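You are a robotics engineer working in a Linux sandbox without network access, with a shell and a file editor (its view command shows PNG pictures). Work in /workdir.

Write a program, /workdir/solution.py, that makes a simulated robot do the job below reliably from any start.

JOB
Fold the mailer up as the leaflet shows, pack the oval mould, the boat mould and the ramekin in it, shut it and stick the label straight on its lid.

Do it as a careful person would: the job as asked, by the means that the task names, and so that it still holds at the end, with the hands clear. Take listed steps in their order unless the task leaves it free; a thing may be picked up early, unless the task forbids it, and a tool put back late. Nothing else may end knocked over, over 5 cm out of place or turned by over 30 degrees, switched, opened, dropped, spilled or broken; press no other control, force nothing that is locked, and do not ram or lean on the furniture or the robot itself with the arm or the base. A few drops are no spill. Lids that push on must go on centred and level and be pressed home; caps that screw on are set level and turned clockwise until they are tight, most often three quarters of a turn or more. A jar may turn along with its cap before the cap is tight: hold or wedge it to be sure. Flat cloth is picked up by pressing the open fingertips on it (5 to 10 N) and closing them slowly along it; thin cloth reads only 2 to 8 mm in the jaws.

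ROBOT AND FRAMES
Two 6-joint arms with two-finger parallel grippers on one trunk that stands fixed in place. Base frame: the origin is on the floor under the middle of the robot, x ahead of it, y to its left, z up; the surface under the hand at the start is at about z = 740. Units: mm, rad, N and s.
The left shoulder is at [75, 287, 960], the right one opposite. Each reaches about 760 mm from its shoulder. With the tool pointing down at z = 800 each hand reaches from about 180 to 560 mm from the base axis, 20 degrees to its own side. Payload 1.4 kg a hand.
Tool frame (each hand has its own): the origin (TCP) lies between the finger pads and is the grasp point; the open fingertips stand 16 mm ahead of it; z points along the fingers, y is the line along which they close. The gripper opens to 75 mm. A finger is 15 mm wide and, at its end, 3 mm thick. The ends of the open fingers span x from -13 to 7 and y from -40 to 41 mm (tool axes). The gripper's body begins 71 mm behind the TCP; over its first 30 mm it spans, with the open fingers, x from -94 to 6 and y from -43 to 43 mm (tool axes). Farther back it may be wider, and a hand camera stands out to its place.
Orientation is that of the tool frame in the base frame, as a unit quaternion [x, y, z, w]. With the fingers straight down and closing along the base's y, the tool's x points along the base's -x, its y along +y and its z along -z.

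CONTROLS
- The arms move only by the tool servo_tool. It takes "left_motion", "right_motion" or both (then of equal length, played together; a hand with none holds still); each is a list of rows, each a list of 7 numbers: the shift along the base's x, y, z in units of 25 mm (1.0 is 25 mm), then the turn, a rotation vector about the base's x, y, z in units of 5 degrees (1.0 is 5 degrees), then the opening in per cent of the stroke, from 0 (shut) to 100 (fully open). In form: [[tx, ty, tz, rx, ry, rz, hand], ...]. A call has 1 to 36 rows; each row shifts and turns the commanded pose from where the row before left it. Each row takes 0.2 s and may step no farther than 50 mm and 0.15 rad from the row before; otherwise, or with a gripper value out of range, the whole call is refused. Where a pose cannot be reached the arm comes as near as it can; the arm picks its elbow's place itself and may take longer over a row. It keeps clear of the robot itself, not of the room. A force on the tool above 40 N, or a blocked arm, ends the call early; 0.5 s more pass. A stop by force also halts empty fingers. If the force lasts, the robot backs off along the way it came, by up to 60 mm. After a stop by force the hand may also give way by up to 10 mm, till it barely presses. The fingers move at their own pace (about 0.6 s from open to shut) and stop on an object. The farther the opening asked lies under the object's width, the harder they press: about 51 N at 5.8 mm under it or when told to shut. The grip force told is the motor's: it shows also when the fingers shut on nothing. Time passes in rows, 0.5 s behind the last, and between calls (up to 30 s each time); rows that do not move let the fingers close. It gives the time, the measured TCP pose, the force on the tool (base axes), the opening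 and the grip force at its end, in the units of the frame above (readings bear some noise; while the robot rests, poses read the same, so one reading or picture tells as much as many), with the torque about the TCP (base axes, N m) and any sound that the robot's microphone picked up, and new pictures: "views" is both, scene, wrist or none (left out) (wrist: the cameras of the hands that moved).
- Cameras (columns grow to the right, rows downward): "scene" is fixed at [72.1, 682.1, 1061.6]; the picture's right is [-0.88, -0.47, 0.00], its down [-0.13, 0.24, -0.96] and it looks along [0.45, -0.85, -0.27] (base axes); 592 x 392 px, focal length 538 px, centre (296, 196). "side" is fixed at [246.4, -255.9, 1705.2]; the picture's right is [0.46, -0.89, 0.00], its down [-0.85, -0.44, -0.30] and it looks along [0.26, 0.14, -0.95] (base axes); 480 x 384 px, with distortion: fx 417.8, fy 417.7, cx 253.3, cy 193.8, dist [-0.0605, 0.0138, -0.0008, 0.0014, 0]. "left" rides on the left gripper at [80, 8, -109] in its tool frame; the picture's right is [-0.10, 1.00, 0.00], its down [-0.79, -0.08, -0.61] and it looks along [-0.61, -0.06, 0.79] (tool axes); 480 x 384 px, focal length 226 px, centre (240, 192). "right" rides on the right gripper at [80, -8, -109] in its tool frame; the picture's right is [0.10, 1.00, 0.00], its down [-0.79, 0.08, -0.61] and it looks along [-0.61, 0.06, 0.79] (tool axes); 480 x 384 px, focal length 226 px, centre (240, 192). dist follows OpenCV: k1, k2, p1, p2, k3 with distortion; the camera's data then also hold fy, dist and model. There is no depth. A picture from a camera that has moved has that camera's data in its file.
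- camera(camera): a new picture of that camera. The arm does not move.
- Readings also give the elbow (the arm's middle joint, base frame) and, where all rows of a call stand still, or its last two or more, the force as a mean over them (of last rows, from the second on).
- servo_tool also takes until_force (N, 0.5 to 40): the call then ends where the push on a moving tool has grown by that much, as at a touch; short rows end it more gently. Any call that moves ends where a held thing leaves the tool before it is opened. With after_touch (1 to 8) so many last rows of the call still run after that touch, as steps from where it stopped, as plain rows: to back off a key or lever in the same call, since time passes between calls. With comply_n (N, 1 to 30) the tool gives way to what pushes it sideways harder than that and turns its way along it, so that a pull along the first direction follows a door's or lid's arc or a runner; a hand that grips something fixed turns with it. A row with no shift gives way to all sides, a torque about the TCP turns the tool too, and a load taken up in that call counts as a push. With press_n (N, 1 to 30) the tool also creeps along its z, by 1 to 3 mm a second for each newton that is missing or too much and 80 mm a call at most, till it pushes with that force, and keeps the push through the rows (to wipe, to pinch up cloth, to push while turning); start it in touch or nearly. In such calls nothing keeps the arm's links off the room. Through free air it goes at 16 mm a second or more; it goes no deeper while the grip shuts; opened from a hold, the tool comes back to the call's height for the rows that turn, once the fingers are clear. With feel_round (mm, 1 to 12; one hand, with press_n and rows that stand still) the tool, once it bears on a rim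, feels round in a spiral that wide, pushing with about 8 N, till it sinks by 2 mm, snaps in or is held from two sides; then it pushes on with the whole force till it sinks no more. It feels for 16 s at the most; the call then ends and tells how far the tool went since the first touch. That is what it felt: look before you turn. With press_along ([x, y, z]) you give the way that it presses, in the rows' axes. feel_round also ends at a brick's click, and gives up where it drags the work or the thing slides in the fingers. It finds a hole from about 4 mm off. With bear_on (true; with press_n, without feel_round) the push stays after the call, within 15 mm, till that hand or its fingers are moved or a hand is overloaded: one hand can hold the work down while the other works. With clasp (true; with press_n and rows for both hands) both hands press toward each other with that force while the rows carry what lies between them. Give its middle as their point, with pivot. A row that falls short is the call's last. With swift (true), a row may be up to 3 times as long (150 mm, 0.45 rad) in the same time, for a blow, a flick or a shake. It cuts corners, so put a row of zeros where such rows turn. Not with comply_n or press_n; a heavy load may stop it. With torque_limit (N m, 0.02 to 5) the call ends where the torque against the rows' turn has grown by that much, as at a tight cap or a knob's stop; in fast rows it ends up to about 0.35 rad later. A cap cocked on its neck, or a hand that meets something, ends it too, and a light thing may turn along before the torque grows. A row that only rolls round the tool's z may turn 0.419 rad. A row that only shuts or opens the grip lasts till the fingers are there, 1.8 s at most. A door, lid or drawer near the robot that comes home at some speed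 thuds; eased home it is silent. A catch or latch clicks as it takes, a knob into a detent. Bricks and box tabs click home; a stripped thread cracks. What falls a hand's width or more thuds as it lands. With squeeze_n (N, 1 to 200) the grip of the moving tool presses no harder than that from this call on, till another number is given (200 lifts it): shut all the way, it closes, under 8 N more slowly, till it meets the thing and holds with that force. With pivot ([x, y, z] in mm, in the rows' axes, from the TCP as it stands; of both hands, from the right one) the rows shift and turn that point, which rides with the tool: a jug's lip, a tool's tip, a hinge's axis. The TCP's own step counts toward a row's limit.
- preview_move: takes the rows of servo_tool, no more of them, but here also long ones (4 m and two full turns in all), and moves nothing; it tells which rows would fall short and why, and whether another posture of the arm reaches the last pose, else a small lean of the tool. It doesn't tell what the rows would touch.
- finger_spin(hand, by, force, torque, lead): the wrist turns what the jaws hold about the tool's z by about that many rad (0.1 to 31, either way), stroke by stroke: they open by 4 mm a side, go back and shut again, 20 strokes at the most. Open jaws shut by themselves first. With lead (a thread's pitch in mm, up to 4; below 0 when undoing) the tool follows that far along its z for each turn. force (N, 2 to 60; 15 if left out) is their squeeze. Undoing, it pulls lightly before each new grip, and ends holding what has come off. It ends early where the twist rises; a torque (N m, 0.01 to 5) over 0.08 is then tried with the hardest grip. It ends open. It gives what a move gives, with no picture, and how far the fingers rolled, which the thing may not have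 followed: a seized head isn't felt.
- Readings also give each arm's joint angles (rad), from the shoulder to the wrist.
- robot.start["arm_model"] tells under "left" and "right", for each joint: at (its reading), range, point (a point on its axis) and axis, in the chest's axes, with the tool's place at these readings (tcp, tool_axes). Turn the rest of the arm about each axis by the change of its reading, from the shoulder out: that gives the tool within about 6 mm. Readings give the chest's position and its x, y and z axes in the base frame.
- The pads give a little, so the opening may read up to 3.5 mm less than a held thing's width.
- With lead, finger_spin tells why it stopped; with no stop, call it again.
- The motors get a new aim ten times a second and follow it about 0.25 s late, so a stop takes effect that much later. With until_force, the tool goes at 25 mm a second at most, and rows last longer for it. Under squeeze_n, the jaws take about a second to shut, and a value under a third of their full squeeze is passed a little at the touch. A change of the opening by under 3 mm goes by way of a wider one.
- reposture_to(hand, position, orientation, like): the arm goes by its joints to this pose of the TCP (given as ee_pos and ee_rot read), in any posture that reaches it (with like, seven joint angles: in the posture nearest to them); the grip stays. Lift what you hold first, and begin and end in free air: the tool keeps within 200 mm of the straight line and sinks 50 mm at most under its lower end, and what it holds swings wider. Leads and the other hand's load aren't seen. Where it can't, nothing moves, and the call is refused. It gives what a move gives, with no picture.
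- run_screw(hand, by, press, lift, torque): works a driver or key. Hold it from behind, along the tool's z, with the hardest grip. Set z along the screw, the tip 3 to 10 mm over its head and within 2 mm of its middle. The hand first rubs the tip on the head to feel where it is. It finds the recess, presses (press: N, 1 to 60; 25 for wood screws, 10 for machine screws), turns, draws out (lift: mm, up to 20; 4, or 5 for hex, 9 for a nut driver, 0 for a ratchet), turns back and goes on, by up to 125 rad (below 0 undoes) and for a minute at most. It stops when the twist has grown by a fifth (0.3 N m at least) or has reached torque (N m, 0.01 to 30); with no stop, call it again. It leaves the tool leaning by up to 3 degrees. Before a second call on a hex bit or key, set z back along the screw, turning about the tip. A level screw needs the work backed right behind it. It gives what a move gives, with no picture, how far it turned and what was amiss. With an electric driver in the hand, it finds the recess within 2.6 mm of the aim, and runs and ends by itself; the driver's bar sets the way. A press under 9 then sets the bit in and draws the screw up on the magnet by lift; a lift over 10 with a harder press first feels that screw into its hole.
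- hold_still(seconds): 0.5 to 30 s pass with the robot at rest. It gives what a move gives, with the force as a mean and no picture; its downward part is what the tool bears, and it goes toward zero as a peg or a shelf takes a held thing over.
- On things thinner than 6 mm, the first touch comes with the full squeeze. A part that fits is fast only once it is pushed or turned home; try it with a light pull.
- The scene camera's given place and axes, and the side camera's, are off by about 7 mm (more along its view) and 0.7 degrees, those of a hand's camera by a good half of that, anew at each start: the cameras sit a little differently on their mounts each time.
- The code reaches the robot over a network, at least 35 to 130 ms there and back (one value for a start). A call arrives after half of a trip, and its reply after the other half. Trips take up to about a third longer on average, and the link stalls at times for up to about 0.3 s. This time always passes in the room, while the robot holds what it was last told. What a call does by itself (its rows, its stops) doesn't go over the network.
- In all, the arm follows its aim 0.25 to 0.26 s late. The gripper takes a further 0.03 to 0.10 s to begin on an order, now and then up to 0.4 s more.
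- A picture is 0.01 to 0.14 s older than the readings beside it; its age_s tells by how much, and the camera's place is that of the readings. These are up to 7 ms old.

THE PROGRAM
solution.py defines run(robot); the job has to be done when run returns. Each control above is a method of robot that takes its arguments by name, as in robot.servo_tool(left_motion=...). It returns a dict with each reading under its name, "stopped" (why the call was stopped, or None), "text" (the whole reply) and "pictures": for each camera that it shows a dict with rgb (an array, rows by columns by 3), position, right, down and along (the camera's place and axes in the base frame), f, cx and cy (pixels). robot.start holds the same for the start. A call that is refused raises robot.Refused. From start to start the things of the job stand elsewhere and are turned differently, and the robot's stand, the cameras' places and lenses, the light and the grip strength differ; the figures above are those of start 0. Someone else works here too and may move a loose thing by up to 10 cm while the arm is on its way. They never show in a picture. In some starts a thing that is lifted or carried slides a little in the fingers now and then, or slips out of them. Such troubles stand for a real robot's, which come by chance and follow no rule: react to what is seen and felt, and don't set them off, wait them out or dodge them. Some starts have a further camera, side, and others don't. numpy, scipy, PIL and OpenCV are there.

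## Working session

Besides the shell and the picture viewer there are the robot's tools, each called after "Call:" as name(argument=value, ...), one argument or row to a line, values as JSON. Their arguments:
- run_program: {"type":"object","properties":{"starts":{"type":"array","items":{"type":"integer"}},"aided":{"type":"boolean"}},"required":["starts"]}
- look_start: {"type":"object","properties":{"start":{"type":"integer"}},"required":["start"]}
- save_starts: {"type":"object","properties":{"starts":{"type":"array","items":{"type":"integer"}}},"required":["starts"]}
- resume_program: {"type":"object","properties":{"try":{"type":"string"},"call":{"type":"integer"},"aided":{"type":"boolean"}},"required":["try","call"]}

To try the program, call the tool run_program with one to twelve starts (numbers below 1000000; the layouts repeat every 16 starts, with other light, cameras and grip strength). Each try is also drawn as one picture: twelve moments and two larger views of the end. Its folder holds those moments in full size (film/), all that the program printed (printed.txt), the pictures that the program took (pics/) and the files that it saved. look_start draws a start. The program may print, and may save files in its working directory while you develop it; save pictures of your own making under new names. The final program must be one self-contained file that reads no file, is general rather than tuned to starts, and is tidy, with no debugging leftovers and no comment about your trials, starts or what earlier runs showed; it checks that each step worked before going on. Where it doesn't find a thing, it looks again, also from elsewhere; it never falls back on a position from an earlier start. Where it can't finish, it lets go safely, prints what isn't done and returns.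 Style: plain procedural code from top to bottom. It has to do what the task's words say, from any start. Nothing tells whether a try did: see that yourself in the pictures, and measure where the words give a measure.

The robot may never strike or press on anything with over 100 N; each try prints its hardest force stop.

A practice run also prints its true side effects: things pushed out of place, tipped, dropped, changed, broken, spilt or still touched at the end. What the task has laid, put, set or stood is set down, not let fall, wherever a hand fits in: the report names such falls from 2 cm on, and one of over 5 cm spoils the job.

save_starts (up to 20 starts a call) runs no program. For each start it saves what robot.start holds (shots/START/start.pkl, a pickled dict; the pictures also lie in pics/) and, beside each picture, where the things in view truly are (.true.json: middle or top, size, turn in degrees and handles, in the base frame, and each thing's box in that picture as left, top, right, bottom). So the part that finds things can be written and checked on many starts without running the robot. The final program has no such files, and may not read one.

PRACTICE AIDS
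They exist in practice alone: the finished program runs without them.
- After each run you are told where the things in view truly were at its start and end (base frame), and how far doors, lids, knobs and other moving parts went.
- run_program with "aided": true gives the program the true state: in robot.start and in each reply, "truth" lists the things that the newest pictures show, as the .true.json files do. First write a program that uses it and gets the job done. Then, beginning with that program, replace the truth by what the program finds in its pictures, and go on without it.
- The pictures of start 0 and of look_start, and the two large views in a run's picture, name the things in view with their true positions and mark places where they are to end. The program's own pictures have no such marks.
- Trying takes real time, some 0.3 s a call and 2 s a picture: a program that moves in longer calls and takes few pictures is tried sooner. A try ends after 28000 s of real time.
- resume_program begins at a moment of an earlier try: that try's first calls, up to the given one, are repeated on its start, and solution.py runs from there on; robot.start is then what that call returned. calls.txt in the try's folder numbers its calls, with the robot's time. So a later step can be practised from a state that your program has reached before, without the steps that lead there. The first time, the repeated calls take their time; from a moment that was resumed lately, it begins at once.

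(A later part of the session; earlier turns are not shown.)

```bash
cd /workdir && cat core.py ops.py
```

```text
import numpy as np
from kin import *
HANDS=('left','right')
OTHER={'left':'right','right':'left'}
KP=np.array([80,80,80,10,10,10.])
BAND=np.radians([[-0.55,-1.7,-1.5,-1.0,-0.75,-0.85],[0.55,1.6,0.9,1.1,0.65,0.8]])
PLAY=np.radians([0.11,0.1,0.05,0.05,0.07,0.03])
FLEX=np.radians([0,0.13,0.1,0.6,0.7,0.2])
LAG=np.array([0,0,0,0.8,0.8,0.8])
TIP=np.array([1,0,16.])
TABLE=740.
S={}
def mark(name): pass
def sag(h,q):
    T,P,A=fk(h,q)
    c=np.array([(P[1]+P[2])/2,(P[2]+P[3])/2,(P[3]+P[4])/2,P[5],T[:3,3]+T[:3,:3]@[-35,0,-90]]); m=np.array([1.2,0.9,0.45,0.35,0.7])*9.81e-3
    tau=[0]+[A[j]@np.cross(m[j-1:]@(c[j-1:]-P[j]),[0,0,-1]) for j in range(1,6)]
    return FLEX*(tau-np.array([0,7,6,0.3,0,0]))
def begin(r):
    for h in HANDS:
        q=six(r,h)
        S[h]=dict(q=q,Tc=readpose(r,h),band=BAND.copy(),way=np.zeros(6),off=np.zeros(6),grip=r[h+'_width'],F=np.zeros(3),unsure=False)
        S[h]['aim']=true_pose(h)
    S['r']=r
def joints(h):
    s=S[h]; return s['q']+s['off']+sag(h,s['q'])
def true_pose(h): return fk(h,joints(h))[0]
def at(T,p): return np.asarray(p,float)@T[:3,:3].T+T[:3,3]
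def tip(h,pt=TIP): return at(true_pose(h),pt)
def tool(az,tilt,roll,p,pt=TIP):
    R=rotv([0,0,np.radians(az)])@rotv([0,np.radians(180-tilt),0])@rotv([0,0,np.radians(roll)])
    return pose(R,np.array(p,float)-R@pt)
def shifted(T,d): return pose(T[:3,:3],T[:3,3]+d)
def raised(T,z): return shifted(T,[0,0,z])
def turned(a): return pose(rotv([0,0,np.radians(a)]),[0,0,0])
def line(T0,T1,step=25,rstep=0.1,pt=TIP):
    a,b=at(T0,pt),at(T1,pt); rv=logr(T1[:3,:3]@T0[:3,:3].T)
    n=int(max(1,np.ceil(np.linalg.norm(b-a)/step),np.ceil(np.linalg.norm(rv)/rstep)))
    out=[]
    for t in np.arange(1,n+1)/n:
        R=rotv(rv*t)@T0[:3,:3]; out.append(pose(R,a+(b-a)*t-R@pt))
    return out
def commands(h,track):
    s=S[h]; q=(s['qd'] if np.any(s['F'][:3]) and 'qd' in s else s['q']).copy(); way=s['way'].copy(); seed=joints(h); out=[]; driven=np.zeros(6,bool); first=q; worst=0
    for T,g,F in track:
        seed,err=ik(h,T,seed)
        worst=max(worst,err)
        qd=seed-s['off']; qd=qd-sag(h,qd); d=qd-q; go=np.abs(d)>np.radians([0.06,0.06,0.08,0.12,0.15,0.3])
        way=np.where(go,np.sign(d),way); q=np.where(go,qd,q); driven|=go
        load=np.zeros(6)
        if np.any(F[:3]):
            Tt,P,A=fk(h,seed); load=(np.cross(A,at(Tt,F[3:6] if len(F)>3 else TIP)-P)@F[:3]+(A@F[6:] if len(F)>6 else 0))/1000/KP
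        lead=np.where(way>0,s['band'][1],np.where(way<0,s['band'][0],0))
        out.append((q+lead+load,g,way,q))
    if worst>3: print('UNREACH',h,round(worst),T[:3,3].round())
    if worst>40: raise RuntimeError('out of reach')
    qs=np.array([first]+[o[3] for o in out]); haste=np.r_[LAG*(qs[2:]-qs[:-2])/2,np.zeros((1,6))]
    over=np.max([np.maximum(o[0]-HI,LO-o[0]) for o in out],0)
    if over.max()>0.02: print('CLIP',h,np.degrees(np.maximum(over,0)).round())
    return [(np.clip(o[0]+d,LO,HI),*o[1:]) for o,d in zip(out,haste)],driven
def take(r):
    S['r']=r; S.setdefault('heard',[]).extend(w for w in('click','thud') if w in r['text'])
    for h in HANDS: S[h]['q']=six(r,h)-PLAY*S[h]['way']
def rows_for(plan,n):
    """rows of servo_tool that lead through the planned joint commands, and the plan's index for each row"""
    last={h:S[h]['Tc'] for h in plan}; rows={h:[] for h in plan}; index=[]
    for k in range(n):
        Ts={h:fk(h,plan[h][k][0])[0] for h in plan}
        ds={h:np.r_[Ts[h][:3,3]-last[h][:3,3],logr(Ts[h][:3,:3]@last[h][:3,:3].T)] for h in plan}
        m=int(max(max(np.linalg.norm(d[:3])/49,np.linalg.norm(d[3:])/0.148) for d in ds.values()))+1
        for h,d in ds.items():
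            rows[h]+=[[*map(float,d[:3]/m/25),*map(float,np.degrees(d[3:])/m/5),float(np.clip(plan[h][k][1]/0.75,0,100))]]*m
        last=Ts; index+=[k]*m
    return rows,index
def advance(T,rows,short=0):
    """the robot's commanded pose after rows, the last of which fell short by so much"""
    for k,row in enumerate(np.array(rows)):
        if k==len(rows)-1: row=row*max(0,1-short/max(25*np.linalg.norm(row[:3]),0.1))
        T=pose(rotv(np.radians(5*row[3:6]))@T[:3,:3],T[:3,3]+25*row[:3])
    return T
def number_after(text,word): return float(text.split(word)[1].split()[0])
def play(robot,tracks,learn=True,again=3):
    """move the hands together along tracks of (pose, opening, load), and go on after harmless stops"""
    n=max(len(t) for t in tracks.values()); tracks={h:t+t[-1:]*(n-len(t)) for h,t in tracks.items()}; plan={}; driven={}
    for h,t in tracks.items(): plan[h],driven[h]=commands(h,[(T,t[k-1][1] if 0<k<n-1 else w,F) for k,(T,w,F) in enumerate(t)])
    rows,index=rows_for(plan,n)
    for a in range(0,len(index),36):
        r=robot.servo_tool(views='none',**{h+'_motion':rows[h][a:a+36] for h in plan})
        short={h:text for h in plan for name,text in r.items() if name.startswith(h+' hand out of reach')}; why=r['stopped'] or next(iter(short.values()),'')
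        end=min(a+(int(number_after(why,'row ')) if 'row ' in why else 36),len(index)); k=index[end-1]
        for h in plan:
            S[h]['Tc']=advance(S[h]['Tc'],rows[h][a:end],number_after(short[h],'short by ') if h in short else 0)
            S[h].update(way=plan[h][k][2],qd=plan[h][k][3],aim=tracks[h][k][0],grip=tracks[h][k][1],F=tracks[h][k][2],unsure=h in short or S[h]['unsure'])
        anew={h:readpose(r,h) if r['stopped'] else advance(readpose(S['r'],h),rows.get(h,[])[a:end]) for h in HANDS}; take(r)
        gap=lambda h,T:np.linalg.norm(T[:3,3]-r[h+'_ee_pos'])
        gave_way=any(gap(h,S[h]['Tc'])>45>gap(h,anew[h])+20 for h in plan if not np.any(S[h]['F'][:3]))
        if r['stopped'] or gave_way:
            print('STOP',why[:90] or 'gave way'); bearing={h:[(S[h]['aim'],S[h]['grip'],S[h]['F'])] for h in HANDS if h not in plan and np.any(S[h]['F'][:3])}
            for h in HANDS:
                S[h].update(Tc=anew[h],unsure=not r['stopped'])
                if h not in bearing: S[h].update(way=np.zeros(6),aim=true_pose(h),F=np.zeros(3))
            harmless='left the tool' in why and not any(S[h].get('load') for h in plan)
            if again and harmless: return play(robot,{**bearing,**{h:t[k:]+t[-1:] for h,t in tracks.items()}},False,again-1)
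            if again and not r['stopped']: return play(robot,{**bearing,**{h:track(h,[t[k][0]],t[k][1])+t[k:] for h,t in tracks.items()}},False,again-1)
            if again and bearing: play(robot,bearing,again=0)
            return r
        if short:
            print('NOTE',*short,why)
            return play(robot,{h:t[k+1+3*(3-again):]+t[-1:] for h,t in tracks.items()},False,again-1) if again else r
    for h in plan:
        s=S[h]
        if learn and not np.any(s['F'][:3]):
            short=np.clip(s['qd']-s['q'],-0.01,0.01)
            for j in np.flatnonzero(driven[h]): s['band'][int(s['way'][j]>0),j]+=0.6*short[j]
            s['band']=np.clip(s['band'],BAND-0.03,BAND+0.03)
    return r
def fresh(robot,h):
    """have the robot take a known commanded pose again; the hand must be in free air"""
    r=robot.hold_still(seconds=0.5); p=np.array(r[h+'_ee_pos'])+[0,0,15]
    take(robot.reposture_to(hand=h,position=list(p),orientation=list(r[h+'_ee_rot']),like=list(r[h+'_joint angles'])))
    S[h].update(Tc=pose(readpose(r,h)[:3,:3],p),aim=true_pose(h),way=np.zeros(6),unsure=False)
def track(h,poses,grip=None,F=(0,0,0),step=25,rstep=0.1,still=1,start=None):
    g=S[h]['grip'] if grip is None else grip; T0=S[h]['aim'] if start is None else start; out=[]
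    for T in poses: out+=line(T0,T,step,rstep); T0=T
    return [(T,g,np.array(F,float)) for T in out+[T0]*still]
def miss(h): return tip(h)-at(S[h]['aim'],TIP)
def settle(robot,hands,tol=1.2):
    for i in range(4):
        off=[h for h in hands if np.linalg.norm(miss(h))>tol]
        if not off: break
        play(robot,{h:track(h,[],still=1) for h in off})
def go(robot,h,*poses,tol=None,learn=True,**kw):
    play(robot,{h:track(h,poses,**kw)},learn)
    if tol is not None: settle(robot,[h],tol)
    return S['r']
def lean(h,back,out,spin,p,pt=TIP):
    """tool pose with its point pt at p; the wrist leans toward the robot and to the hand's own side, and spin turns the camera from the robot to that side"""
    s=SIDE[h]; k=np.sin(np.radians(spin))**2; turn=lambda *v:rotv(np.radians(v))
    R=turn(0,-back*k,0)@turn(-out*s,0,0)@turn(0,-back*(1-k),0)@turn(0,0,-spin*s)@np.diag([-1.,1,-1])
    return pose(R,np.array(p,float)-R@pt)
from cal import *
from dev import P,mark
import dev
def bv(F): return S['box'][:3,:3]@np.array(F,float)
def where(h,pt=TIP): return at(inv(S['box']),tip(h,pt)).round(1)
def A(*names):
    t={dev.short(a['name']):a['now'] for a in dev.R[0].known.values() if 'now' in a}
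    new={dev.short(a['name']) for a in dev.R[0].last.get('truth') or []}
    return ' '.join(f"{n}{'=' if n in new else '~'}{t.get(n,'?')}" for n in names)
def key(att,p,w=0,F=(0,0,0)): return np.r_[att,p,w,F].astype(float)
def mv(k,x=0,y=0,z=0,w=0): return k+np.r_[0,0,0,x,y,z,w,0,0,0]
def free(k): return np.r_[k[:7],0,0,0]
def load(k,F): return np.r_[k[:7],F]
def kpose(h,k,side=0):
    s=SIDE[h]; pt=np.array([1,side*s*k[6]/2,16.])
    return S['box']@lean(h,*k[:3],k[3:6]*[1,s,1],pt),k[6],np.r_[bv(k[7:]*[1,s,1]),pt]
def path(h,keys,side=0,step=8,fast=30,still=1):
    T,w,F=kpose(h,keys[0],side); F0=F if np.any(S[h]['F'][:3]) else np.zeros(3)
    out=[(t,w,F0) for t in line(S[h]['aim'],T,fast,0.13)[:-1]]+[(T,w,F)]
    for a,b in zip(keys,keys[1:]):
        n=int(max(1,np.ceil(np.linalg.norm((b-a)[3:6])/step),np.ceil(np.abs(b-a)[:3].max()/6),np.ceil(abs(b-a)[6]/12),np.ceil(np.abs(b-a)[7:].max()/6)))
        out+=[kpose(h,a+(b-a)*t,side) for t in np.arange(1,n+1)/n]
    return out+out[-1:]*still
def run_keys(robot,h,*keys,tol=None,**kw):
    play(robot,{h:path(h,keys,**kw)})
    if tol: settle(robot,[h],tol)
def cs(a): return np.cos(np.radians(a)),np.sin(np.radians(a))
def press(robot,h,att,p,F=18,w=0,z=3):
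    run_keys(robot,h,key(att,[*p,z+45],w),key(att,[*p,z+10],w),step=20,tol=2.5)
    run_keys(robot,h,key(att,[*p,z+10],w),key(att,[*p,z],w),key(att,[*p,z],w,(0,0,-F)),step=5,still=2)
def at_box(h,side=0): return where(h,np.array([1,side*SIDE[h]*S['r'][h+'_width']/2,16.]))*[1,SIDE[h],1]
L,R='left','right'
def true_box():
    a=[a for a in dev.R[0].known.values() if a['name']=='mailer'][0]
    return planar(a['centre'][0],a['centre'][1],a['yaw']+90)
def angles():
    m={'front wall':'front','back wall':'back','lid':'lid','tuck flap':'flap'}
    for s,t in(('left','L'),('right','R')):
        m.update({f'{s} outer wall':'outer'+t,f'{s} wall top':'top'+t,f'{s} inner wall':'inner'+t,f'{s} front ear':'fear'+t,f'{s} back ear':'bear'+t,f'{s} lid wing':'wing'+t})
    return {m[a['name'][7:]]:a['now'] for a in dev.R[0].known.values() if 'now' in a and a['name'][7:] in m}
def sync():
    if 'G' not in S: S['G']=S['box']@inv(true_box())
    S['box']=S['G']@true_box(); S['ang']={'lid':4,**S.get('ang',{}),**angles()}
def yielding(h,p,n):
    T,P_,A_=fk(h,joints(h)); return ((np.cross(A_,p-P_)@n)**2/KP).sum()/1000
def push(robot,h,keys,N,side=0,most=14,slack=4,grow=0,log=None,step=6):
    """follow keys whose last three entries give the way of the load, and adapt the push to how far the tip lags"""
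    for a,b in zip(keys,keys[1:]):
        N+=grow
        for _ in range(3):
            k=lambda k:np.r_[k[:7],k[7:]*N]
            play(robot,{h:path(h,[k(a),k(b)],side,step)[1:]}); a=b
            T,_,F=kpose(h,b,side); p=tip(h,F[3:]); lag=(at(T,F[3:])-p)@F[:3]
            if log: P(log,b[3:6],at_box(h,side),'N',round(N,1),'lag',round(lag,1))
            N=np.clip(N+0.9*lag/yielding(h,p,F[:3]),0.1,most)
            if lag<slack or N==most: break
    return N
def steer(robot,h,keys,side=0,log=None):
    """follow keys, and add to their load what keeps the fingertip on its way in the box's X and Z"""
    extra=np.zeros(3)
    for a,b in zip(keys,keys[1:]):
        for _ in range(3):
            S[h]['F']=np.zeros(3); play(robot,{h:path(h,[load(k,k[7:]+extra) for k in(a,b)],side,6)[1:]}); a=b
            lag=(b[3:6]-at_box(h,side))[::2]
            if log: log((b[3:6],extra))
            T,P_,A_=fk(h,joints(h)); J=np.cross(A_,at(T,TIP)-P_)@S['box'][:3,:3:2]
            if np.linalg.norm(lag)>1.5: extra[::2]+=np.clip(600*np.linalg.solve(J.T/KP@J,lag),-2,2); extra/=max(1,np.linalg.norm(extra)/8)
            if np.linalg.norm(lag)<3.5: break
def spot(name,x,y,off,**ang):
    """a point beside a panel, given as on the flat blank, and the panel's inward normal"""
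    T=frames(ang)[IDX[name]]; return at(T,[x,y,THICK/2+off]),T[:3,2]
def ramp(t,ts,vs): return np.interp(t,ts,vs)
def trace(robot,h,tr,n=2,names=(),side=0):
    for i in range(0,len(tr),n):
        play(robot,{h:tr[i:i+n]}); T,_,F=tr[i:i+n][-1]
        P(' tr',(at(inv(S['box'])@T,F[3:] if len(F)>3 else TIP)*[1,SIDE[h],1]),at_box(h,side),A(*names))
def jaw(robot,h,w,**opts):
    r=robot.servo_tool(**{h+'_motion':[[0,0,0,0,0,0,float(w/0.75)]]},**opts); S[h]['grip']=w; take(r)
    return r[h+'_width'],r[h+'_grip_force']
```

```bash
cd /workdir && cat steps.py
```

```text
from seen import *
def under(c,r,t,lean,d=16):
    """tip of a pad that leans by lean and carries the edge of a panel of length r, hinged at c and raised by t"""
    if t<90-lean: return np.array([c-r*cs(t)[0],1.5+r*cs(t)[1]])+d*np.array([cs(lean)[1],-cs(lean)[0]])
    return np.array([c-(r-d)*cs(t)[0],1.5+(r-d)*cs(t)[1]])
def frontkey(t,N=0,outward=0):
    x,z=under(-51.5,57,t,18,10); c,s=cs(t)
    return key((18,20,90),[x-1.5*s,24,z-1.5*c],ramp(t,[72,80,120,150],[15,25,25,15]),(N*s-outward*c,0,N*c+outward*s))
def overbend(robot,h,keyat,side,hinge,angle,N,inward):
    """press a wall nearly flat into the box, so that it springs back to upright, the fingertip keeping near its top; tells how far it went"""
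    r,stuck=47,0
    for _ in range(24):
        k=keyat(angle+8,N,np.clip(0.4*(47-r),-0.2*N,0.3*N)-inward*N); play(robot,{h:path(h,[k],side,still=2)})
        x,_,z=at_box(h,side)-0.3*k[7:]-[hinge,0,1.5]; before,angle,r=angle,np.degrees(np.arctan2(z,x*np.sign(hinge)))%360+2,np.hypot(x,z)
        P('more',round(angle),'r',round(r),'N',round(N,1),S['r'][h+'_ft_force'])
        if angle<before+3: stuck+=N>=24; N=min(N+3,24)
        if not 30<r<64: return 0
        if not 90<angle<157 or stuck>2: break
    return angle
def fold_front(robot):
    """fold the front wall, which the left fingers straddle"""
    N=push(robot,L,[frontkey(t,1) for t in(72,72,95,115)],3,side=-1,most=4.5); angle=overbend(robot,L,frontkey,-1,-51.5,112,N,0)
    run_keys(robot,L,*[frontkey(t) for t in(max(angle-8,110),110,90,70)],key((18,20,90),[-80,24,80],25),key((18,25,60),[-60,110,120]),side=-1,step=15); P('off')
    return angle
def lidkey(t):
    c,s=cs(t); dn=7*s+28*max(c,0); r=np.interp(t,[30,145],[176,170])
    return key((np.interp(t,[30,90],[20,0]),np.interp(t,[30,90],[42,45]),np.interp(t,[100,145],[0,30])),[51.5+r*c+dn*s,55,1.5+r*s-dn*c])
def backkey(b,N=0,outward=0,r=47):
    c,s=cs(b); d=ramp(r,[50,170],[3,6])
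    return key((0,ramp(r,[47,170],[15,45]),ramp(r,[47,170],[45,23])),[51.5+r*c+d*s,ramp(r,[47,170],[35,55]),1.5+r*s-d*c],0,(outward*c-N*s,0,outward*s+N*c))
HOLD=key((0,40,0),[-20,136,3])
def fold_back(robot):
    """swing the lid over from behind, then slide down to the back wall and press that nearly flat"""
    k=lidkey(20); out=np.r_[0,0,0,0,32,12,0,0,0,0]
    run_keys(robot,R,key((8,35,0),[30,150,90]),key((20,42,0),[170,165,130]),k+out*2,k+out,step=25); P('by',at_box(R))
    run_keys(robot,R,k+out,k,*[lidkey(t) for t in np.linspace(30,135,11)],step=20); P('lid',at_box(R))
    run_keys(robot,R,lidkey(135),backkey(135,1,0,130),backkey(135,2,-0.5,80),step=15)
    steer(robot,R,[backkey(135,2,-0.5,80),backkey(135,2.5,-1,62),backkey(135,3,-1,50)],log=lambda n:P(n,at_box(R)))
    angle=overbend(robot,R,backkey,0,51.5,134,6,0.12)
    run_keys(robot,R,backkey(max(angle-4,140)),*[backkey(135,r=r) for r in(47,80,130)],*[lidkey(t) for t in np.linspace(135,80,6)],step=20); P('back')
    run_keys(robot,R,lidkey(80),lidkey(80)+out*2,key((0,45,0),[100,175,120]),step=25); P('off')
    return angle
GRIP=key((3,35,90),[-53,48,30])
def on_card(h): return 1<S['r'][h+'_width']<4.5
def grip_front(robot,h):
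    for _ in range(3):
        run_keys(robot,h,mv(GRIP,-7,30,55,50),mv(GRIP,-7,0,0,50),step=15,tol=2)
        run_keys(robot,h,mv(GRIP,-7,0,0,50),mv(GRIP,0,0,0,12),GRIP,still=3); P('grip',at_box(h),S['r'][h+'_width'])
        if on_card(h): return
        ungrip(robot,h); observe(robot,h)
    raise RuntimeError('the fingers miss the front wall')
def ungrip(robot,h):
    run_keys(robot,h,GRIP,mv(GRIP,-3,0,0,30),mv(GRIP,-3,35,50,30),step=20)
def earkey(sg,e,more=0):
    if sg>0:
        p,n=spot('bearL',51.5+ramp(e,[-60,-30,45,90],[24,16,16,22]),84.8+ramp(e,[-60,-30],[33,34]),-ramp(e,[-60,0,60],[14,10,6]),back=ramp(e,[-60,0,90,120,155],[86,88,88,86,84]),bearL=e)
        att=(ramp(e,[25,55,80,115,150],[0,20,42,48,53]),ramp(e,[45,122,150],[45,18,10]),0)
    else:
        p,n=spot('fearL',-51.5-24,84.8+36,-ramp(e,[-60,0,60],[14,9,6]),front=90,fearL=e)
        att=(ramp(e,[0,90,135],[20,12,6]),ramp(e,[0,60],[20,30]),90)
    return key(att,p,0,n*ramp(e,[-30,0,90,140],[0,0.8+more,1.2+more,2.6] if sg>0 else [0,1.3+more,2+more,1.8]))
def sweep_ear(robot,h,sg,more):
    """sweep an ear round flat against its wall; tells whether the fingertip kept to its arc"""
    k=earkey(sg,-62); end=165 if sg>0 else 155
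    run_keys(robot,h,*([key((0,45,0),[60,165,90]),mv(k,10,55,50),mv(k,10)] if sg>0 else [key((15,35,60),[-30,165,100]),mv(k,z=55)]),k,step=20,tol=2.5); P('at',at_box(h))
    for a,b,n,most in((-58,90,9,15),(90,end,6,12)):
        run_keys(robot,h,*[earkey(sg,e,more) for e in np.linspace(a,b,n)],step=12); P('ear',b,earkey(sg,b)[3:6],at_box(h))
        kept=np.hypot(*(at_box(h)-earkey(sg,b)[3:6])[:2])<most
        if not kept: break
    back=[earkey(sg,e) for e in(end,115,85,72)] if kept else [np.r_[earkey(sg,b)[:3],at_box(h),0,0,0,0]]
    run_keys(robot,h,*map(free,back),mv(free(back[-1]),0,15,45),step=15); P('off',W())
    return kept
LID=key((2,40,90),[52,45,135])
def grip_lid(robot,h):
    for _ in range(3):
        run_keys(robot,h,key((5,40,60),[30,190,170],75),mv(LID,5,95,75,75),mv(LID,5,w=75),step=20,tol=3)
        run_keys(robot,h,mv(LID,5,w=75),mv(LID,w=15),LID,LID,load(LID,(0,0,-5)),still=2); P('lid',at_box(h),S['r'][h+'_width'],W())
        if on_card(h): return
        ungrip_lid(robot,h); observe(robot,h)
    raise RuntimeError('the fingers miss the lid')
def ungrip_lid(robot,h):
    run_keys(robot,h,LID,mv(LID,w=30),mv(LID,0,95,75,30),key((5,40,60),[20,190,150],30),step=25)
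def anchor(h): S[h]['held']=true_pose(h)
def carry(robot,h,B):
    go(robot,h,B@inv(S['box'])@S[h]['aim'],step=10,rstep=0.04,learn=False); S['box']=B
def rolled(h,a):
    """a track for the hand that holds the front wall, on which the box rolls by a onto this hand's side"""
    c=np.array([0,88.2*SIDE[h],0]); Rm=rotv([-np.radians(a)*SIDE[h],0,0]); B=S['box']; lift=a/4*('outer'+h[0].upper() in S['ang'])
    return track(h,[B@pose(Rm,c-Rm@c+[0,0,lift])@inv(B)@S[h]['held']],step=5,rstep=0.03,still=0)
def sidekey(a):
    c,s=cs(a); r=104; d=np.interp(a,[15,60],[14,6])
    return key((np.interp(a,[20,70],[15,40]),np.interp(a,[45,90],[40,20]),0),[-8,88.2+r*c+d*s,1.5+r*s-d*c],0,(0,-s*0.8,c*0.8))
def overkey(b):
    c,s=cs(b); r=np.interp(b,[0,90],[46,48]); d=np.interp(b,[0,70],[6,1.5]); y=87-r*s+d*c
    return key((40,np.interp(b,[0,75],[20,0]),0),[-8,y,59.6+r*c+d*s],np.interp(b,[30,80],[0,64]),(0,-c*1.8,-s*1.8))
def tuckkey(b,wide=0):
    c,s=cs(b); r=42; y=81.4-r*c-1.5*s
    return key((40,0,0),[np.interp(b,[0,60],[-8,0]),y,59.6-r*s+1.5*c+ramp(b,[65,90],[0,7])],np.interp(b,[0,20,60,90],[103+wide,100+wide,92,89.9])-y,(0,0,-2*c))
def beside(y,z): return key((20,ramp(y,[196,222],[40,30]),0),[-4,y,z])
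def raise_side(robot,h):
    """roll the box so that a finger gets under a side panel, and bend that till it stays off the table"""
    o=OTHER[h]; anchor(o)
    play(robot,{h:path(h,[beside(215,130),beside(232,85)]),o:rolled(o,17)}); P('rolled',W())
    run_keys(robot,h,beside(232,85),beside(226,30),beside(195,30),beside(188,56),sidekey(42),step=12); P('under',at_box(h))
    play(robot,{h:path(h,[sidekey(t) for t in(42,51,60)]),o:rolled(o,0)}); P('60',at_box(h),W())
    run_keys(robot,h,sidekey(60),sidekey(72),*[free(sidekey(t)) for t in(55,35,22)],beside(222,32),beside(228,90),step=15)
    run_keys(robot,o,GRIP,mv(GRIP,w=10),mv(GRIP,w=10),GRIP,still=3)
    if not on_card(o): ungrip(robot,o); observe(robot,o); grip_front(robot,o)
def roll_side(robot,h):
    run_keys(robot,h,beside(215,130),beside(228,90),beside(222,24),beside(196,24),step=15); P('under',at_box(h))
    run_keys(robot,h,beside(196,24),*[sidekey(t) for t in np.linspace(24,90,8)],step=10); P('side',at_box(h),W())
    run_keys(robot,h,*[overkey(t) for t in np.linspace(0,90,10)],side=-1); P('over',overkey(90)[3:6],at_box(h,-1))
    tuck(robot,h,0)
    if 'click' not in S['heard']: raise RuntimeError('the '+h+' side wall does not latch')
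    run_keys(robot,h,key((30,20,0),[-20,135,110],10),step=20)
def tuck(robot,h,first):
    S['heard']=[]; log=lambda n:P(n,at_box(h,-1),S['r'][h+'_width'],S['r'][h+'_grip_force'],S['heard'],A(h[0].upper()+'top',h[0].upper()+'inner'))
    for wide in(0,8,12):
        run_keys(robot,h,*[tuckkey(t,wide) for t in np.linspace(first,60,4)],side=-1,step=5); log('down')
        if at_box(h,-1)[2]<45: break
        run_keys(robot,h,free(mv(tuckkey(0,12),z=5)),side=-1,still=3)
    run_keys(robot,h,*[tuckkey(t) for t in np.linspace(60,90,4)],side=-1,step=5)
    log('tuck'); k=key((40,0,0),[0,84.8,25],15); w=9.7; width=S['r'][h+'_width']
    for i in range(14):
        if 'click' in S['heard']: break
        if i: run_keys(robot,h,k)
        if i or width>10.3: width=jaw(robot,h,w)[0]
        play(robot,{h:path(h,[np.r_[k[:5],21,S[h]['grip'],0,0,-6]],still=1)}); log((round(w,1),width)); jaw(robot,h,15)
        w+=0.3*(width<9.5)-0.3*(width>10.3)
    jaw(robot,h,25); run_keys(robot,h,mv(k,w=10),mv(k,z=59,w=10),step=20); log('off')
    seat(robot,h)
def seat(robot,h):
    a=(25,45,0)
    run_keys(robot,h,key((35,10,0),[0,75,90]),key(a,[3,63,75]),key(a,[3,63,54]),key(a,[3,63,54],0,(0,0,-10)),step=10,still=2); P('seat',at_box(h),S['heard'])
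    run_keys(robot,h,key(a,[3,63,54]),key(a,[0,70,90]),step=20); P('off',S['heard'])
def W(): return A('front','back','lid')
def locate(robot,h,most=35,**folded):
    """look at the box that no hand holds, and fetch it back if it has left its place"""
    short=observe(robot,h,**folded)
    if apart(S['box'],S['work'])>most: grip_front(robot,h); carry(robot,h,S['work']); ungrip(robot,h); observe(robot,h)
    return short
def swap(robot,h):
    """this hand takes the front wall over from the other"""
    o=OTHER[h]; ungrip(robot,o); run_keys(robot,o,OUT); observe(robot,h); grip_front(robot,h)
    if apart(S['box'],S['work'])>15: carry(robot,h,S['work'])
    observe(robot,o)
def fold_walls(robot):
    observe(robot,R,front=68,back=27); press(robot,R,(8,35,0),[22,50],23); astride=key((18,20,90),[-88,24,38],45)
    for _ in range(3):
        angle=fold_front(robot); observe(robot,L,front=84,fearL=-38,fearR=-38)
        if angle>150: break
        run_keys(robot,L,mv(astride,0,40,80),mv(astride,z=50),astride,side=-1,step=15)
    else: raise RuntimeError('the front wall does not stay up')
    press(robot,L,HOLD[:3],HOLD[3:5],22); run_keys(robot,R,key((8,35,0),[22,50,20]),key((8,35,0),[30,90,70]),step=25); mark('front')
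    for most in(5,5,8,12):
        fold_back(robot)
        if observe(robot,R,back=87,bearL=-35,bearR=-35)<most: mark('back'); return
    raise RuntimeError('the back wall does not stay up')
def fold_ear(robot,h,sg):
    name=('bear' if sg>0 else 'fear')+h[0].upper()
    for more in(0,1.5,3,3):
        kept=sweep_ear(robot,h,sg,more)
        if observe(robot,h,**{name:87})<20 and (kept or sg>0): mark(name); return
    raise RuntimeError('an ear does not stay in')
def fold_ears(robot):
    grip_front(robot,R); run_keys(robot,L,mv(HOLD,z=15),mv(HOLD,-20,20,80)); S['work'][0,3]=np.clip(S['edge']+45,372,390); carry(robot,R,S['work']); observe(robot,L,front=89,back=90)
    grip_lid(robot,L); ungrip(robot,R); observe(robot,R); fold_ear(robot,R,1)
    ungrip_lid(robot,L); locate(robot,R,15); grip_lid(robot,R); observe(robot,L); fold_ear(robot,L,1)
    grip_front(robot,L); ungrip_lid(robot,R); observe(robot,R); fold_ear(robot,R,-1)
    swap(robot,R); fold_ear(robot,L,-1)
def fold_side(robot,h):
    t=h[0].upper()
    for _ in range(3):
        raise_side(robot,h)
        if observe(robot,h,**{'outer'+t:33})<15: break
    else: raise RuntimeError('the '+h+' side panel cannot be raised')
    mark('raised'+t); roll_side(robot,h)
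    if observe(robot,h,**{name+t:90 for name in('outer','top','inner','fear','bear')})>25: raise RuntimeError('the '+h+' side wall does not stay up')
    mark('side'+t)
def fold_sides(robot):
    fold_side(robot,L); swap(robot,L); fold_side(robot,R)
```

```bash
cd /workdir && cat lid.py pack.py
```

```text
from steps import *
def lidpt(lam,r,d,y):
    """a point r along the lid from its crease and d in front of it, the lid being tipped forward by lam"""
    c,s=cs(lam); return np.array([53-r*s-d*c,y,59.1+r*c-d*s])
def steady(o,down,F=np.zeros(3),p=np.zeros(3)):
    """a row that keeps a holding hand where it took hold, bearing down and taking up the other hand's force F at p"""
    T=S[o]['held']; return [(T,0,np.r_[[0,0,-down]-F,TIP,np.cross(p-at(T,TIP),-F)])]
def take_lid(robot,o):
    """the box's frame follows this hand from now on, as if the lid that it pinches stood upright"""
    p=at_box(o); S['box']=S['box']@shifted(np.eye(4),[p[0]+S['r'][o+'_width']/2-53.7,0,0])
    anchor(o); S[o].update(rel=inv(S[o]['held'])@S['box'],way=np.zeros(6),F=np.zeros(3)); play(robot,{o:steady(o,4)})
def creep(robot,h,keyat,hinge,axes,first,last,N,name):
    """bend a panel of the lid step by step with one fingertip, pushing as hard as it takes"""
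    o=OTHER[h]; grid=np.linspace(first,last+30,30)
    bearing=lambda p:np.degrees(np.arctan2(-(p-hinge)[0],(p-hinge)[axes]))%360
    table=np.unwrap([bearing(keyat(t)[3:6]) for t in grid],period=360); table-=360*(table[0]>180); goal=first
    for i in range(24):
        S['box']=true_pose(o)@S[o]['rel']; p=at_box(h,-1); a=np.interp((bearing(p)+90)%360-90,table,grid)
        P('creep',round(a),'r',round(np.hypot(*(p-hinge)[[0,axes]])),'N',round(N,1),p,A(name,'lid'))
        if a>last-5 and goal==last: return
        if i: N=np.clip(N+np.clip((goal-a-4)/8,-1,1),2.5,9)
        goal=min(a+20,last); S[h]['F']=np.zeros(3); tr=[kpose(h,load(keyat(t),keyat(t)[7:]*N),-1) for t in((a+goal)/2,goal,goal)]
        play(robot,{h:tr,o:[steady(o,4,0.8*F[:3]*[1,1,0],at(T,F[3:]))[0] for T,_,F in tr]})
    raise RuntimeError('a wing of the lid does not bend')
def wingkey(w):
    c,s=cs(w); r=ramp(w,[100,150],[36,33]); d=r*s-ramp(w,[0,45,90,135],[8,6,3,1.5])*c; y=77+r*c+ramp(w,[0,90,150],[0,4,2])*s
    gap=ramp(w,[50,85],[0,d+8]) if w<85 else d+ramp(w,[85,150,175],[8,4,-4])
    return key((0,ramp(w,[80,150],[55,74]),90),lidpt(0,47,d,y),max(gap,0),(-c,-s,0))
def bend_wing(robot,h):
    k=free(wingkey(-28)); o=OTHER[h]
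    run_keys(robot,h,key((5,45,80),[30,190,150]),mv(k,0,45,25),k,side=-1,step=20,tol=3); P('at',at_box(h,-1))
    run_keys(robot,h,k,free(wingkey(5)),side=-1)
    creep(robot,h,wingkey,lidpt(0,47,0,77),1,0,145,2.5,h[0].upper()+'wing')
    play(robot,{h:path(h,[load(wingkey(w),wingkey(w)[7:]*N) for w,N in((145,3),(160,2),(175,0))],side=-1,still=2),o:steady(o,4)}); P('flat',S['r'][h+'_width'],at_box(h))
    run_keys(robot,h,*[free(wingkey(w)) for w in(175,150,120,100)],mv(free(wingkey(100)),0,60,25),side=-1,step=15); P('off',W())
TOP=key((2,35,90),lidpt(0,84,0,42))
def grip_top(robot,h):
    for _ in range(3):
        run_keys(robot,h,key((5,40,70),[30,170,210],60),mv(TOP,0,55,80,60),mv(TOP,w=60),step=20,tol=3)
        run_keys(robot,h,mv(TOP,w=60),mv(TOP,w=15),TOP,still=3); P('top',at_box(h),S['r'][h+'_width'],W())
        if on_card(h): return
        ungrip_top(robot,h); observe(robot,h)
    raise RuntimeError('the fingers miss the lid')
def ungrip_top(robot,h):
    k=np.r_[TOP[:3],at_box(h),0,0,0,0]
    run_keys(robot,h,k,mv(k,w=30),mv(k,0,55,80,30),key((5,40,70),[20,170,210],30),step=25)
def flappt(lam,f,rho,off,y):
    c,s=cs(f); return lidpt(lam,100.9+rho*c+off*s,rho*s-off*c,y)
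def twistkey(lam,f,w=0,rho=14): return key((lam+f,25,90),flappt(lam,f,rho,0,25),w)
def twist_flap(robot,h):
    log=lambda n:P(n,at_box(h),S['r'][h+'_width'],A('flap','lid','back','Lwing','Rwing'))
    run_keys(robot,h,twistkey(0,0,50,70)+np.r_[0,0,0,0,35,0,0,0,0,0],twistkey(0,0,50),step=20,tol=2)
    run_keys(robot,h,twistkey(0,0,50),twistkey(0,0,15),twistkey(0,0),still=3); log('pinch')
    for a,b in(((0,0),(-15,55)),((-15,55),(-35,114))):
        run_keys(robot,h,load(twistkey(*a),(0,0,-2)),load(twistkey(*b),(0,0,-2)),still=4); log(b)
    run_keys(robot,h,twistkey(-35,114),twistkey(-24,88),twistkey(-8,61)); log('back')
    run_keys(robot,h,twistkey(-8,61),twistkey(-8,61,30),twistkey(-8,61,30,75)+np.r_[0,0,0,0,28,0,0,0,0,0],step=15); log('off')
def rearkey(lam,r,back,w,n=0,N=0,f=0):
    c,s=cs(lam+f); cl,sl=cs(lam)
    return key((back,38,90),lidpt(lam,r,-1.5,-12)+[ramp(lam,[0,40],[4,0]),0,0],w,(-N*c-n*cl,0,-N*s-n*sl))
def roofkey(lam,f,n=0):
    r=ramp(f,[60,90,116],[85,80,72]); d=lidpt(lam,r,-1.5,0)-flappt(lam,f,36,1.5,0); N=max(f-58,0)*0.045
    return rearkey(lam,r,np.degrees(np.arctan2(d[2],d[0])),np.linalg.norm(d),(n*85-N*(36+101*cs(f)[0]))/r,N,f)
def shut(robot,h):
    log=lambda n:P(n,at_box(h,1),at_box(h,-1),S['r'][h+'_width'],A('flap','lid','back'),at_box(OTHER[h],-1))
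    k=rearkey(-24,85,0,75); S['heard']=[]
    run_keys(robot,h,mv(k,0,55,70),mv(k,0,15,25),k,side=1,step=15,tol=2); log('at')
    run_keys(robot,h,k,rearkey(5,85,-5,75,1),side=1); log('on')
    n=min(2.5,push(robot,h,[rearkey(lam,85,ramp(lam,[5,42],[-5,-18]),75,1) for lam in(5,24,42)],1.5,side=1,most=4,slack=5,log='tip')); log(n)
    steer(robot,h,[rearkey(42,85,-18,75,n),rearkey(42,85,-18,48,n)]+[roofkey(lam,f,n) for lam,f in((42,60),(43,76),(45,92),(48,106),(52,116),(59,116),(67,112))],1,log)
    keys=[roofkey(67,112,n),rearkey(71,70,15,45,n+1),rearkey(78,70,-8,50,n+2),rearkey(93,72,-15,50,9)]
    for a,b in zip(keys,keys[1:]): run_keys(robot,h,a,b,side=1,step=6); log(b[3:6])
    run_keys(robot,h,rearkey(85,72,-15,50),rearkey(60,72,-10,50),key((10,45,90),[-10,130,170],40),side=1,step=15); log(S['heard'])
STRIP=key((10,45,0),[0,83,61],9.5)
def hold_strip(robot,h):
    """bear down on top of a side wall, which the lower fingertip first finds by pushing the box a little"""
    feel=key(STRIP[:3],[0,83,54.5],16)
    for _ in range(3):
        observe(robot,h); run_keys(robot,h,key((15,40,0),[-20,170,150],16),mv(feel,0,45,40),mv(feel,y=18),side=1,step=20,tol=1.5)
        run_keys(robot,h,mv(feel,y=18),load(feel,(0,-1,0)),side=1,step=4,still=2); P('felt',at_box(h,1))
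        S['box']=shifted(S['box'],bv([0,SIDE[h]*(at_box(h,1)[1]-89.7),0]))
        run_keys(robot,h,mv(STRIP,z=3),load(STRIP,(0,-1,-10)),side=-1,step=4,still=2); P('strip',at_box(h,-1))
        if 56<at_box(h,-1)[2]<65:
            run_keys(robot,h,load(STRIP,(0,-1,-10)),load(STRIP,(0,-1.5,-24)),side=-1,still=2); P('strip',at_box(h,-1),S['r'][h+'_ft_force'])
            if at_box(h,-1)[2]>51: return
        let_strip(robot,h)
    raise RuntimeError('the box cannot be held down')
def let_strip(robot,h):
    k=np.r_[STRIP[:3],at_box(h,-1),STRIP[6:]]
    run_keys(robot,h,load(k,(0,0,-10)),mv(k,z=4),mv(k,0,10,20),mv(STRIP,0,60,60),side=-1,step=20); run_keys(robot,h,OUT)
def fold_wing(robot,h):
    """fold a wing of the lid, which the other hand holds"""
    observe(robot,h)
    for _ in range(3):
        take_lid(robot,OTHER[h]); bend_wing(robot,h)
        if observe(robot,h,**{'wing'+h[0].upper():93})<15: mark('wing'+h[0].upper()); return
    raise RuntimeError('a wing of the lid does not stay in')
def fold_wings(robot):
    locate(robot,R); grip_top(robot,R); fold_wing(robot,L)
    ungrip_top(robot,R); run_keys(robot,R,OUT); locate(robot,L); grip_top(robot,L); fold_wing(robot,R); ungrip_top(robot,L)
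def shut_lid(robot):
    hold_strip(robot,L); observe(robot,R); mark('strip'); over=key((10,35,80),[45,150,235],50)
    for _ in range(3):
        run_keys(robot,R,OUT,over,step=25); twist_flap(robot,R); run_keys(robot,R,key((30,30,80),[-40,150,220]),step=25)
        if observe(robot,R,flap=58)<25: break
    else: raise RuntimeError('the tuck flap does not stay bent')
    mark('flap')
    for _ in range(4):
        run_keys(robot,R,OUT,mv(over,35,w=25),step=25); shut(robot,R); let_strip(robot,L)
        if observe(robot,R,lid=90,flap=90,wingL=90,wingR=90,back=88)<12: mark('shut'); return
        S['ang'].update(lid=50,flap=55); hold_strip(robot,L); observe(robot,R)
    raise RuntimeError('the lid does not stay shut')
from lid import *
SEATS={'oval':(R,0,42.5,[(36,1,0)]),'boat':(L,0,-52,[(36,1,0)]),'ramekin':(L,19.5,-12,[(15,-1,0),(25,-1,0)])}
SLANTS=[(back,side,along) for back in(5,22,36,-12) for side in(1,-1) for along in(0,45,-45,90)]
def thing(n): return [a for a in dev.R[0].known.values() if n in a['name']][0]
def snap(robot,tag,name,cams):
    if not dev.R[0].known: return
    a=thing(name); b=true_box()
    print(name,tag,at(inv(b),a['centre']),'yaw',round((a['yaw']+180-heading(b))%180-90),'tilt',a['tilt'],a['foot_top_z'],S['r'][cams[0]+'_width'])
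def grasp(h,name,back,side,along):
    """the tool's pose in the frame of a mould whose wall it pinches, so many degrees along the rim from the middle of a side"""
    a,b,height=MOULDS[name]; c,s=cs(along); k=side*SIDE[h]; slope,inset=(5,1.5) if a==b else (15,3)
    return shifted(turned(-k*np.degrees(np.arctan2(b*s,a*c)))@lean(h,back,side*slope,0,[0,0,height/2+0.5]),[(a-inset)*s,k*(b-inset)*c,0])
PINCH=28
def ease(h,T):
    """how much room the arm has for a grasp, less a little for a wrist that is turned far"""
    room=margin(h,[raised(T,z) for z in(0,25,55,90)],PINCH)
    return room if room<0 else min(room,14)-abs(reach(h,T)[5])**3
def holds(h,name,B,slants):
    """the ways to take a mould, best first: their ease, the mould's frame and the grasp"""
    ways=[(B@turned(a),grasp(h,name,*slant),slant[2]) for slant in slants if name=='oval' or not slant[2] for a in range(0,360,45 if name=='ramekin' else 180)]
    return sorted(((ease(h,B@G)-abs(along)/20,B,G) for B,G,along in ways),key=lambda c:-c[0])
def swept(P,poses): return np.min([blank_gap((P[...,:2]-B[:2,3])@B[:2,:2]) for B in poses],0)
def parking(h,name,ways,poses):
    """a way to hold the mould, and a bare place off the blank's way where it can be put down and taken up again"""
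    packer=SEATS[name][0]; x,y=np.moveaxis((GRID-S['table'][:2,3])@S['table'][:2,:2],-1,0)
    room=np.min([x-25,805-y,swept(GRID,poses),S['bare']+8,box_gap((GRID-S['label'][:2,3])@S['label'][:2,:2],[33,0],[72,60])-25]+[np.linalg.norm(GRID-B[:2,3],axis=-1)-MOULDS[n][0]-8 for n,B in S['moulds'].items() if n!=name],0); places=[]
    P=GRID[::4,::4][room[::4,::4]>15]; cost=np.linalg.norm(P-S['moulds'][name][:2,3],axis=1)+np.maximum(np.linalg.norm(P-[60,300*SIDE[packer]],axis=1)-450,0)
    for a in range(-90,91,30):
        least=on_grid(room,P[:,None]+at(turned(a),mould_points(name)[:72:6])[:,:2]).min(1)
        places+=[(c-8*min(g,22),*p,a) for c,g,p in zip(cost,least,P) if g>3]
    tried=[(0,0,0)]
    for _,*p in sorted(places):
        if np.abs(np.subtract(tried,p)).max(1).min()<min(20+len(tried)/5,29): continue
        tried.append(p); B=planar(*p)
        if len(tried)>500: break
        if max(ease(packer,B@grasp(packer,name,*slant)) for slant in SEATS[name][3])<7: continue
        for way in ways:
            if ease(h,B@way[2])>7: return *way[1:],B
    raise RuntimeError('no place for the '+name)
def best(ways): return [w for w in ways[:6] if w[0]>min(ways[0][0]-2,8)]
def lookouts(h,p,dist):
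    """two poses from which a hand sees a point well and has room"""
    az=np.degrees(np.arctan2(p[1]-300*SIDE[h],p[0]-60)); poses=[gaze(h,az+da,tilt,0,p,dist) for tilt in(5,20,-8,35) for da in(0,-30,30)]
    return sorted(poses,key=lambda T:-min(margin(h,[T],75),25))[:2]
def spy(robot,h,name):
    """look for a mould from above where it was last seen, then from farther off"""
    last=S['moulds'][name][:3,3]; S['wanted']=None
    for dist,most in((260,130),(340,300)):
        for T in lookouts(h,last,dist):
            travel(robot,h,T,75); share,B=find_mould(look(robot,h),name,last,most); print('spy',share)
            if share>0.5: S['moulds'][name]=B; S['wanted']=name; return B
    raise RuntimeError('the '+name+' is not to be seen')
def pick(robot,h,name,B,G):
    """take hold of a mould; tells whether it is in the fingers"""
    travel(robot,h,raised(B@G,90),PINCH)
    for d in(35,0):
        seen,share=fit_mould(tinted(look(robot,h)),name,B,(14,9,5,3,2)); print('pick',d,round(share,2),(inv(B)@seen)[:2,3],round(heading(inv(B)@seen)))
        if share<0.4 or np.linalg.norm((seen-B)[:3,3])>(20 if d else 9): go(robot,h,raised(B@G,90)); return False
        B=S['moulds'][name]=shifted(B,(seen-B)[:3,3]) if name=='ramekin' or reach(h,seen@G) is None else seen
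        go(robot,h,raised(B@G,max(d,9)),step=12,tol=2)
    go(robot,h,B@G,step=4,tol=1.5); snap(robot,'at',name,[h]); a,b=MOULDS[name][:2]
    jaw(robot,h,0); S[h]['load']=[[*at(inv(G),[x,y,10]),12] for x in(12-a,a-12) for y in(12-b,b-12)]
    go(robot,h,raised(B@G,35),step=10); snap(robot,'up',name,[h])
    return holding(robot,h,name)
def holding(robot,h,name):
    """tells whether the mould is still held; if not, the hand opens and rises"""
    if 1<S['r'][h+'_width']<8: return True
    S['moulds'][name]=planar(*tip(h)[:2],0); release(robot,h,PINCH); return False
def release(robot,h,w):
    jaw(robot,h,w); S[h]['load']=[]; go(robot,h,raised(S[h]['aim'],20),raised(S[h]['aim'],70),step=12)
def park(robot,h,name,poses):
    """put a mould aside, where the blank will not come and where it is easily taken up"""
    B,G,place=parking(h,name,best(holds(h,name,S['moulds'][name],SLANTS)),poses); print('park',place[:2,3],heading(place))
    if not pick(robot,h,name,B,G): return
    travel(robot,h,raised(place@G,35))
    if not holding(robot,h,name): return
    go(robot,h,raised(place@G,8),step=10,tol=2); go(robot,h,place@G,step=4,learn=False)
    release(robot,h,PINCH); S['moulds'][name]=place; snap(robot,'parked',name,[h])
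def seat_pose(h,name):
    _,x,y,_=SEATS[name]; s=SIDE[h]; B=S['box']@shifted(np.eye(4),[x,y,THICK])
    if name=='ramekin': return B@turned(-90*s)
    Rm=rotv([np.radians(10)*s,0,0]); foot=np.array([0,-s*(MOULDS[name][1]-5),0])
    return B@pose(Rm,foot-Rm@foot)
def stow(robot,h,name,G):
    """carry the held mould over the side wall and set it on the box's floor"""
    s=SIDE[h]; over=lambda z,y=0:shifted(seat_pose(h,name)@G,bv([0,y,z])); beside=s*150-SEATS[name][2]
    travel(robot,h,over(72,beside)); observe(robot,OTHER[h],slack=9)
    if not holding(robot,h,name): return False
    go(robot,h,over(72,s*12),step=20); snap(robot,'over',name,[h,'scene']); tin=name!='ramekin'
    go(robot,h,over(32,s*3*tin),step=10,tol=1.5); go(robot,h,over(6),step=6,tol=1); go(robot,h,over(0),step=3,learn=False); snap(robot,'down',name,[h,'scene'])
    jaw(robot,h,16 if tin else 11); S[h]['load']=[]; aside=-s*17*tin
    go(robot,h,over(0,aside),over(6,aside/2),over(20,aside/2),over(80),step=5,learn=False); snap(robot,'off',name,[h,'side'])
    go(robot,h,over(80,s*12),over(80,beside+s*60),step=25); return True
def gather(robot,h):
    """draw the two tins from the side walls toward the ramekin, to leave room for the lid's wings"""
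    for start,end in((49,22),(-58,-43)):
        spot=lambda y,z:key((34,8,0),[-3,y*SIDE[h],z])
        run_keys(robot,h,spot(start,95),spot(start,35),step=15,tol=2); run_keys(robot,h,spot(start,35),spot(start,12),step=8,tol=2)
        run_keys(robot,h,spot(start,12),spot(end,12),step=5,tol=2); P('gathered',at_box(h)); run_keys(robot,h,spot(end,12),spot((start+2*end)/3,20),spot((start+2*end)/3,95),step=12)
    for name in SEATS: snap(robot,'end',name,[h])
def pack_one(robot,name):
    h=SEATS[name][0]
    for _ in range(6):
        score,B,G=holds(h,name,spy(robot,h,name),SEATS[name][3])[0]; print('seen',B[:2,3],'ease',score)
        if score<4: park(robot,h,name,[S['box']])
        elif pick(robot,h,name,B,G) and stow(robot,h,name,G):
            del S['moulds'][name]; locate(robot,h); mark(name); return
    raise RuntimeError('the '+name+' cannot be packed')
def pack_moulds(robot):
    S['work']=shifted(S['work'],[22,10,0]); carry(robot,L,S['work']); ungrip(robot,L); S['standing']=True; run_keys(robot,L,OUT); locate(robot,R)
    for name in SEATS:
        if name=='boat': locate(robot,L)
        pack_one(robot,name)
    gather(robot,L); run_keys(robot,L,OUT)
```

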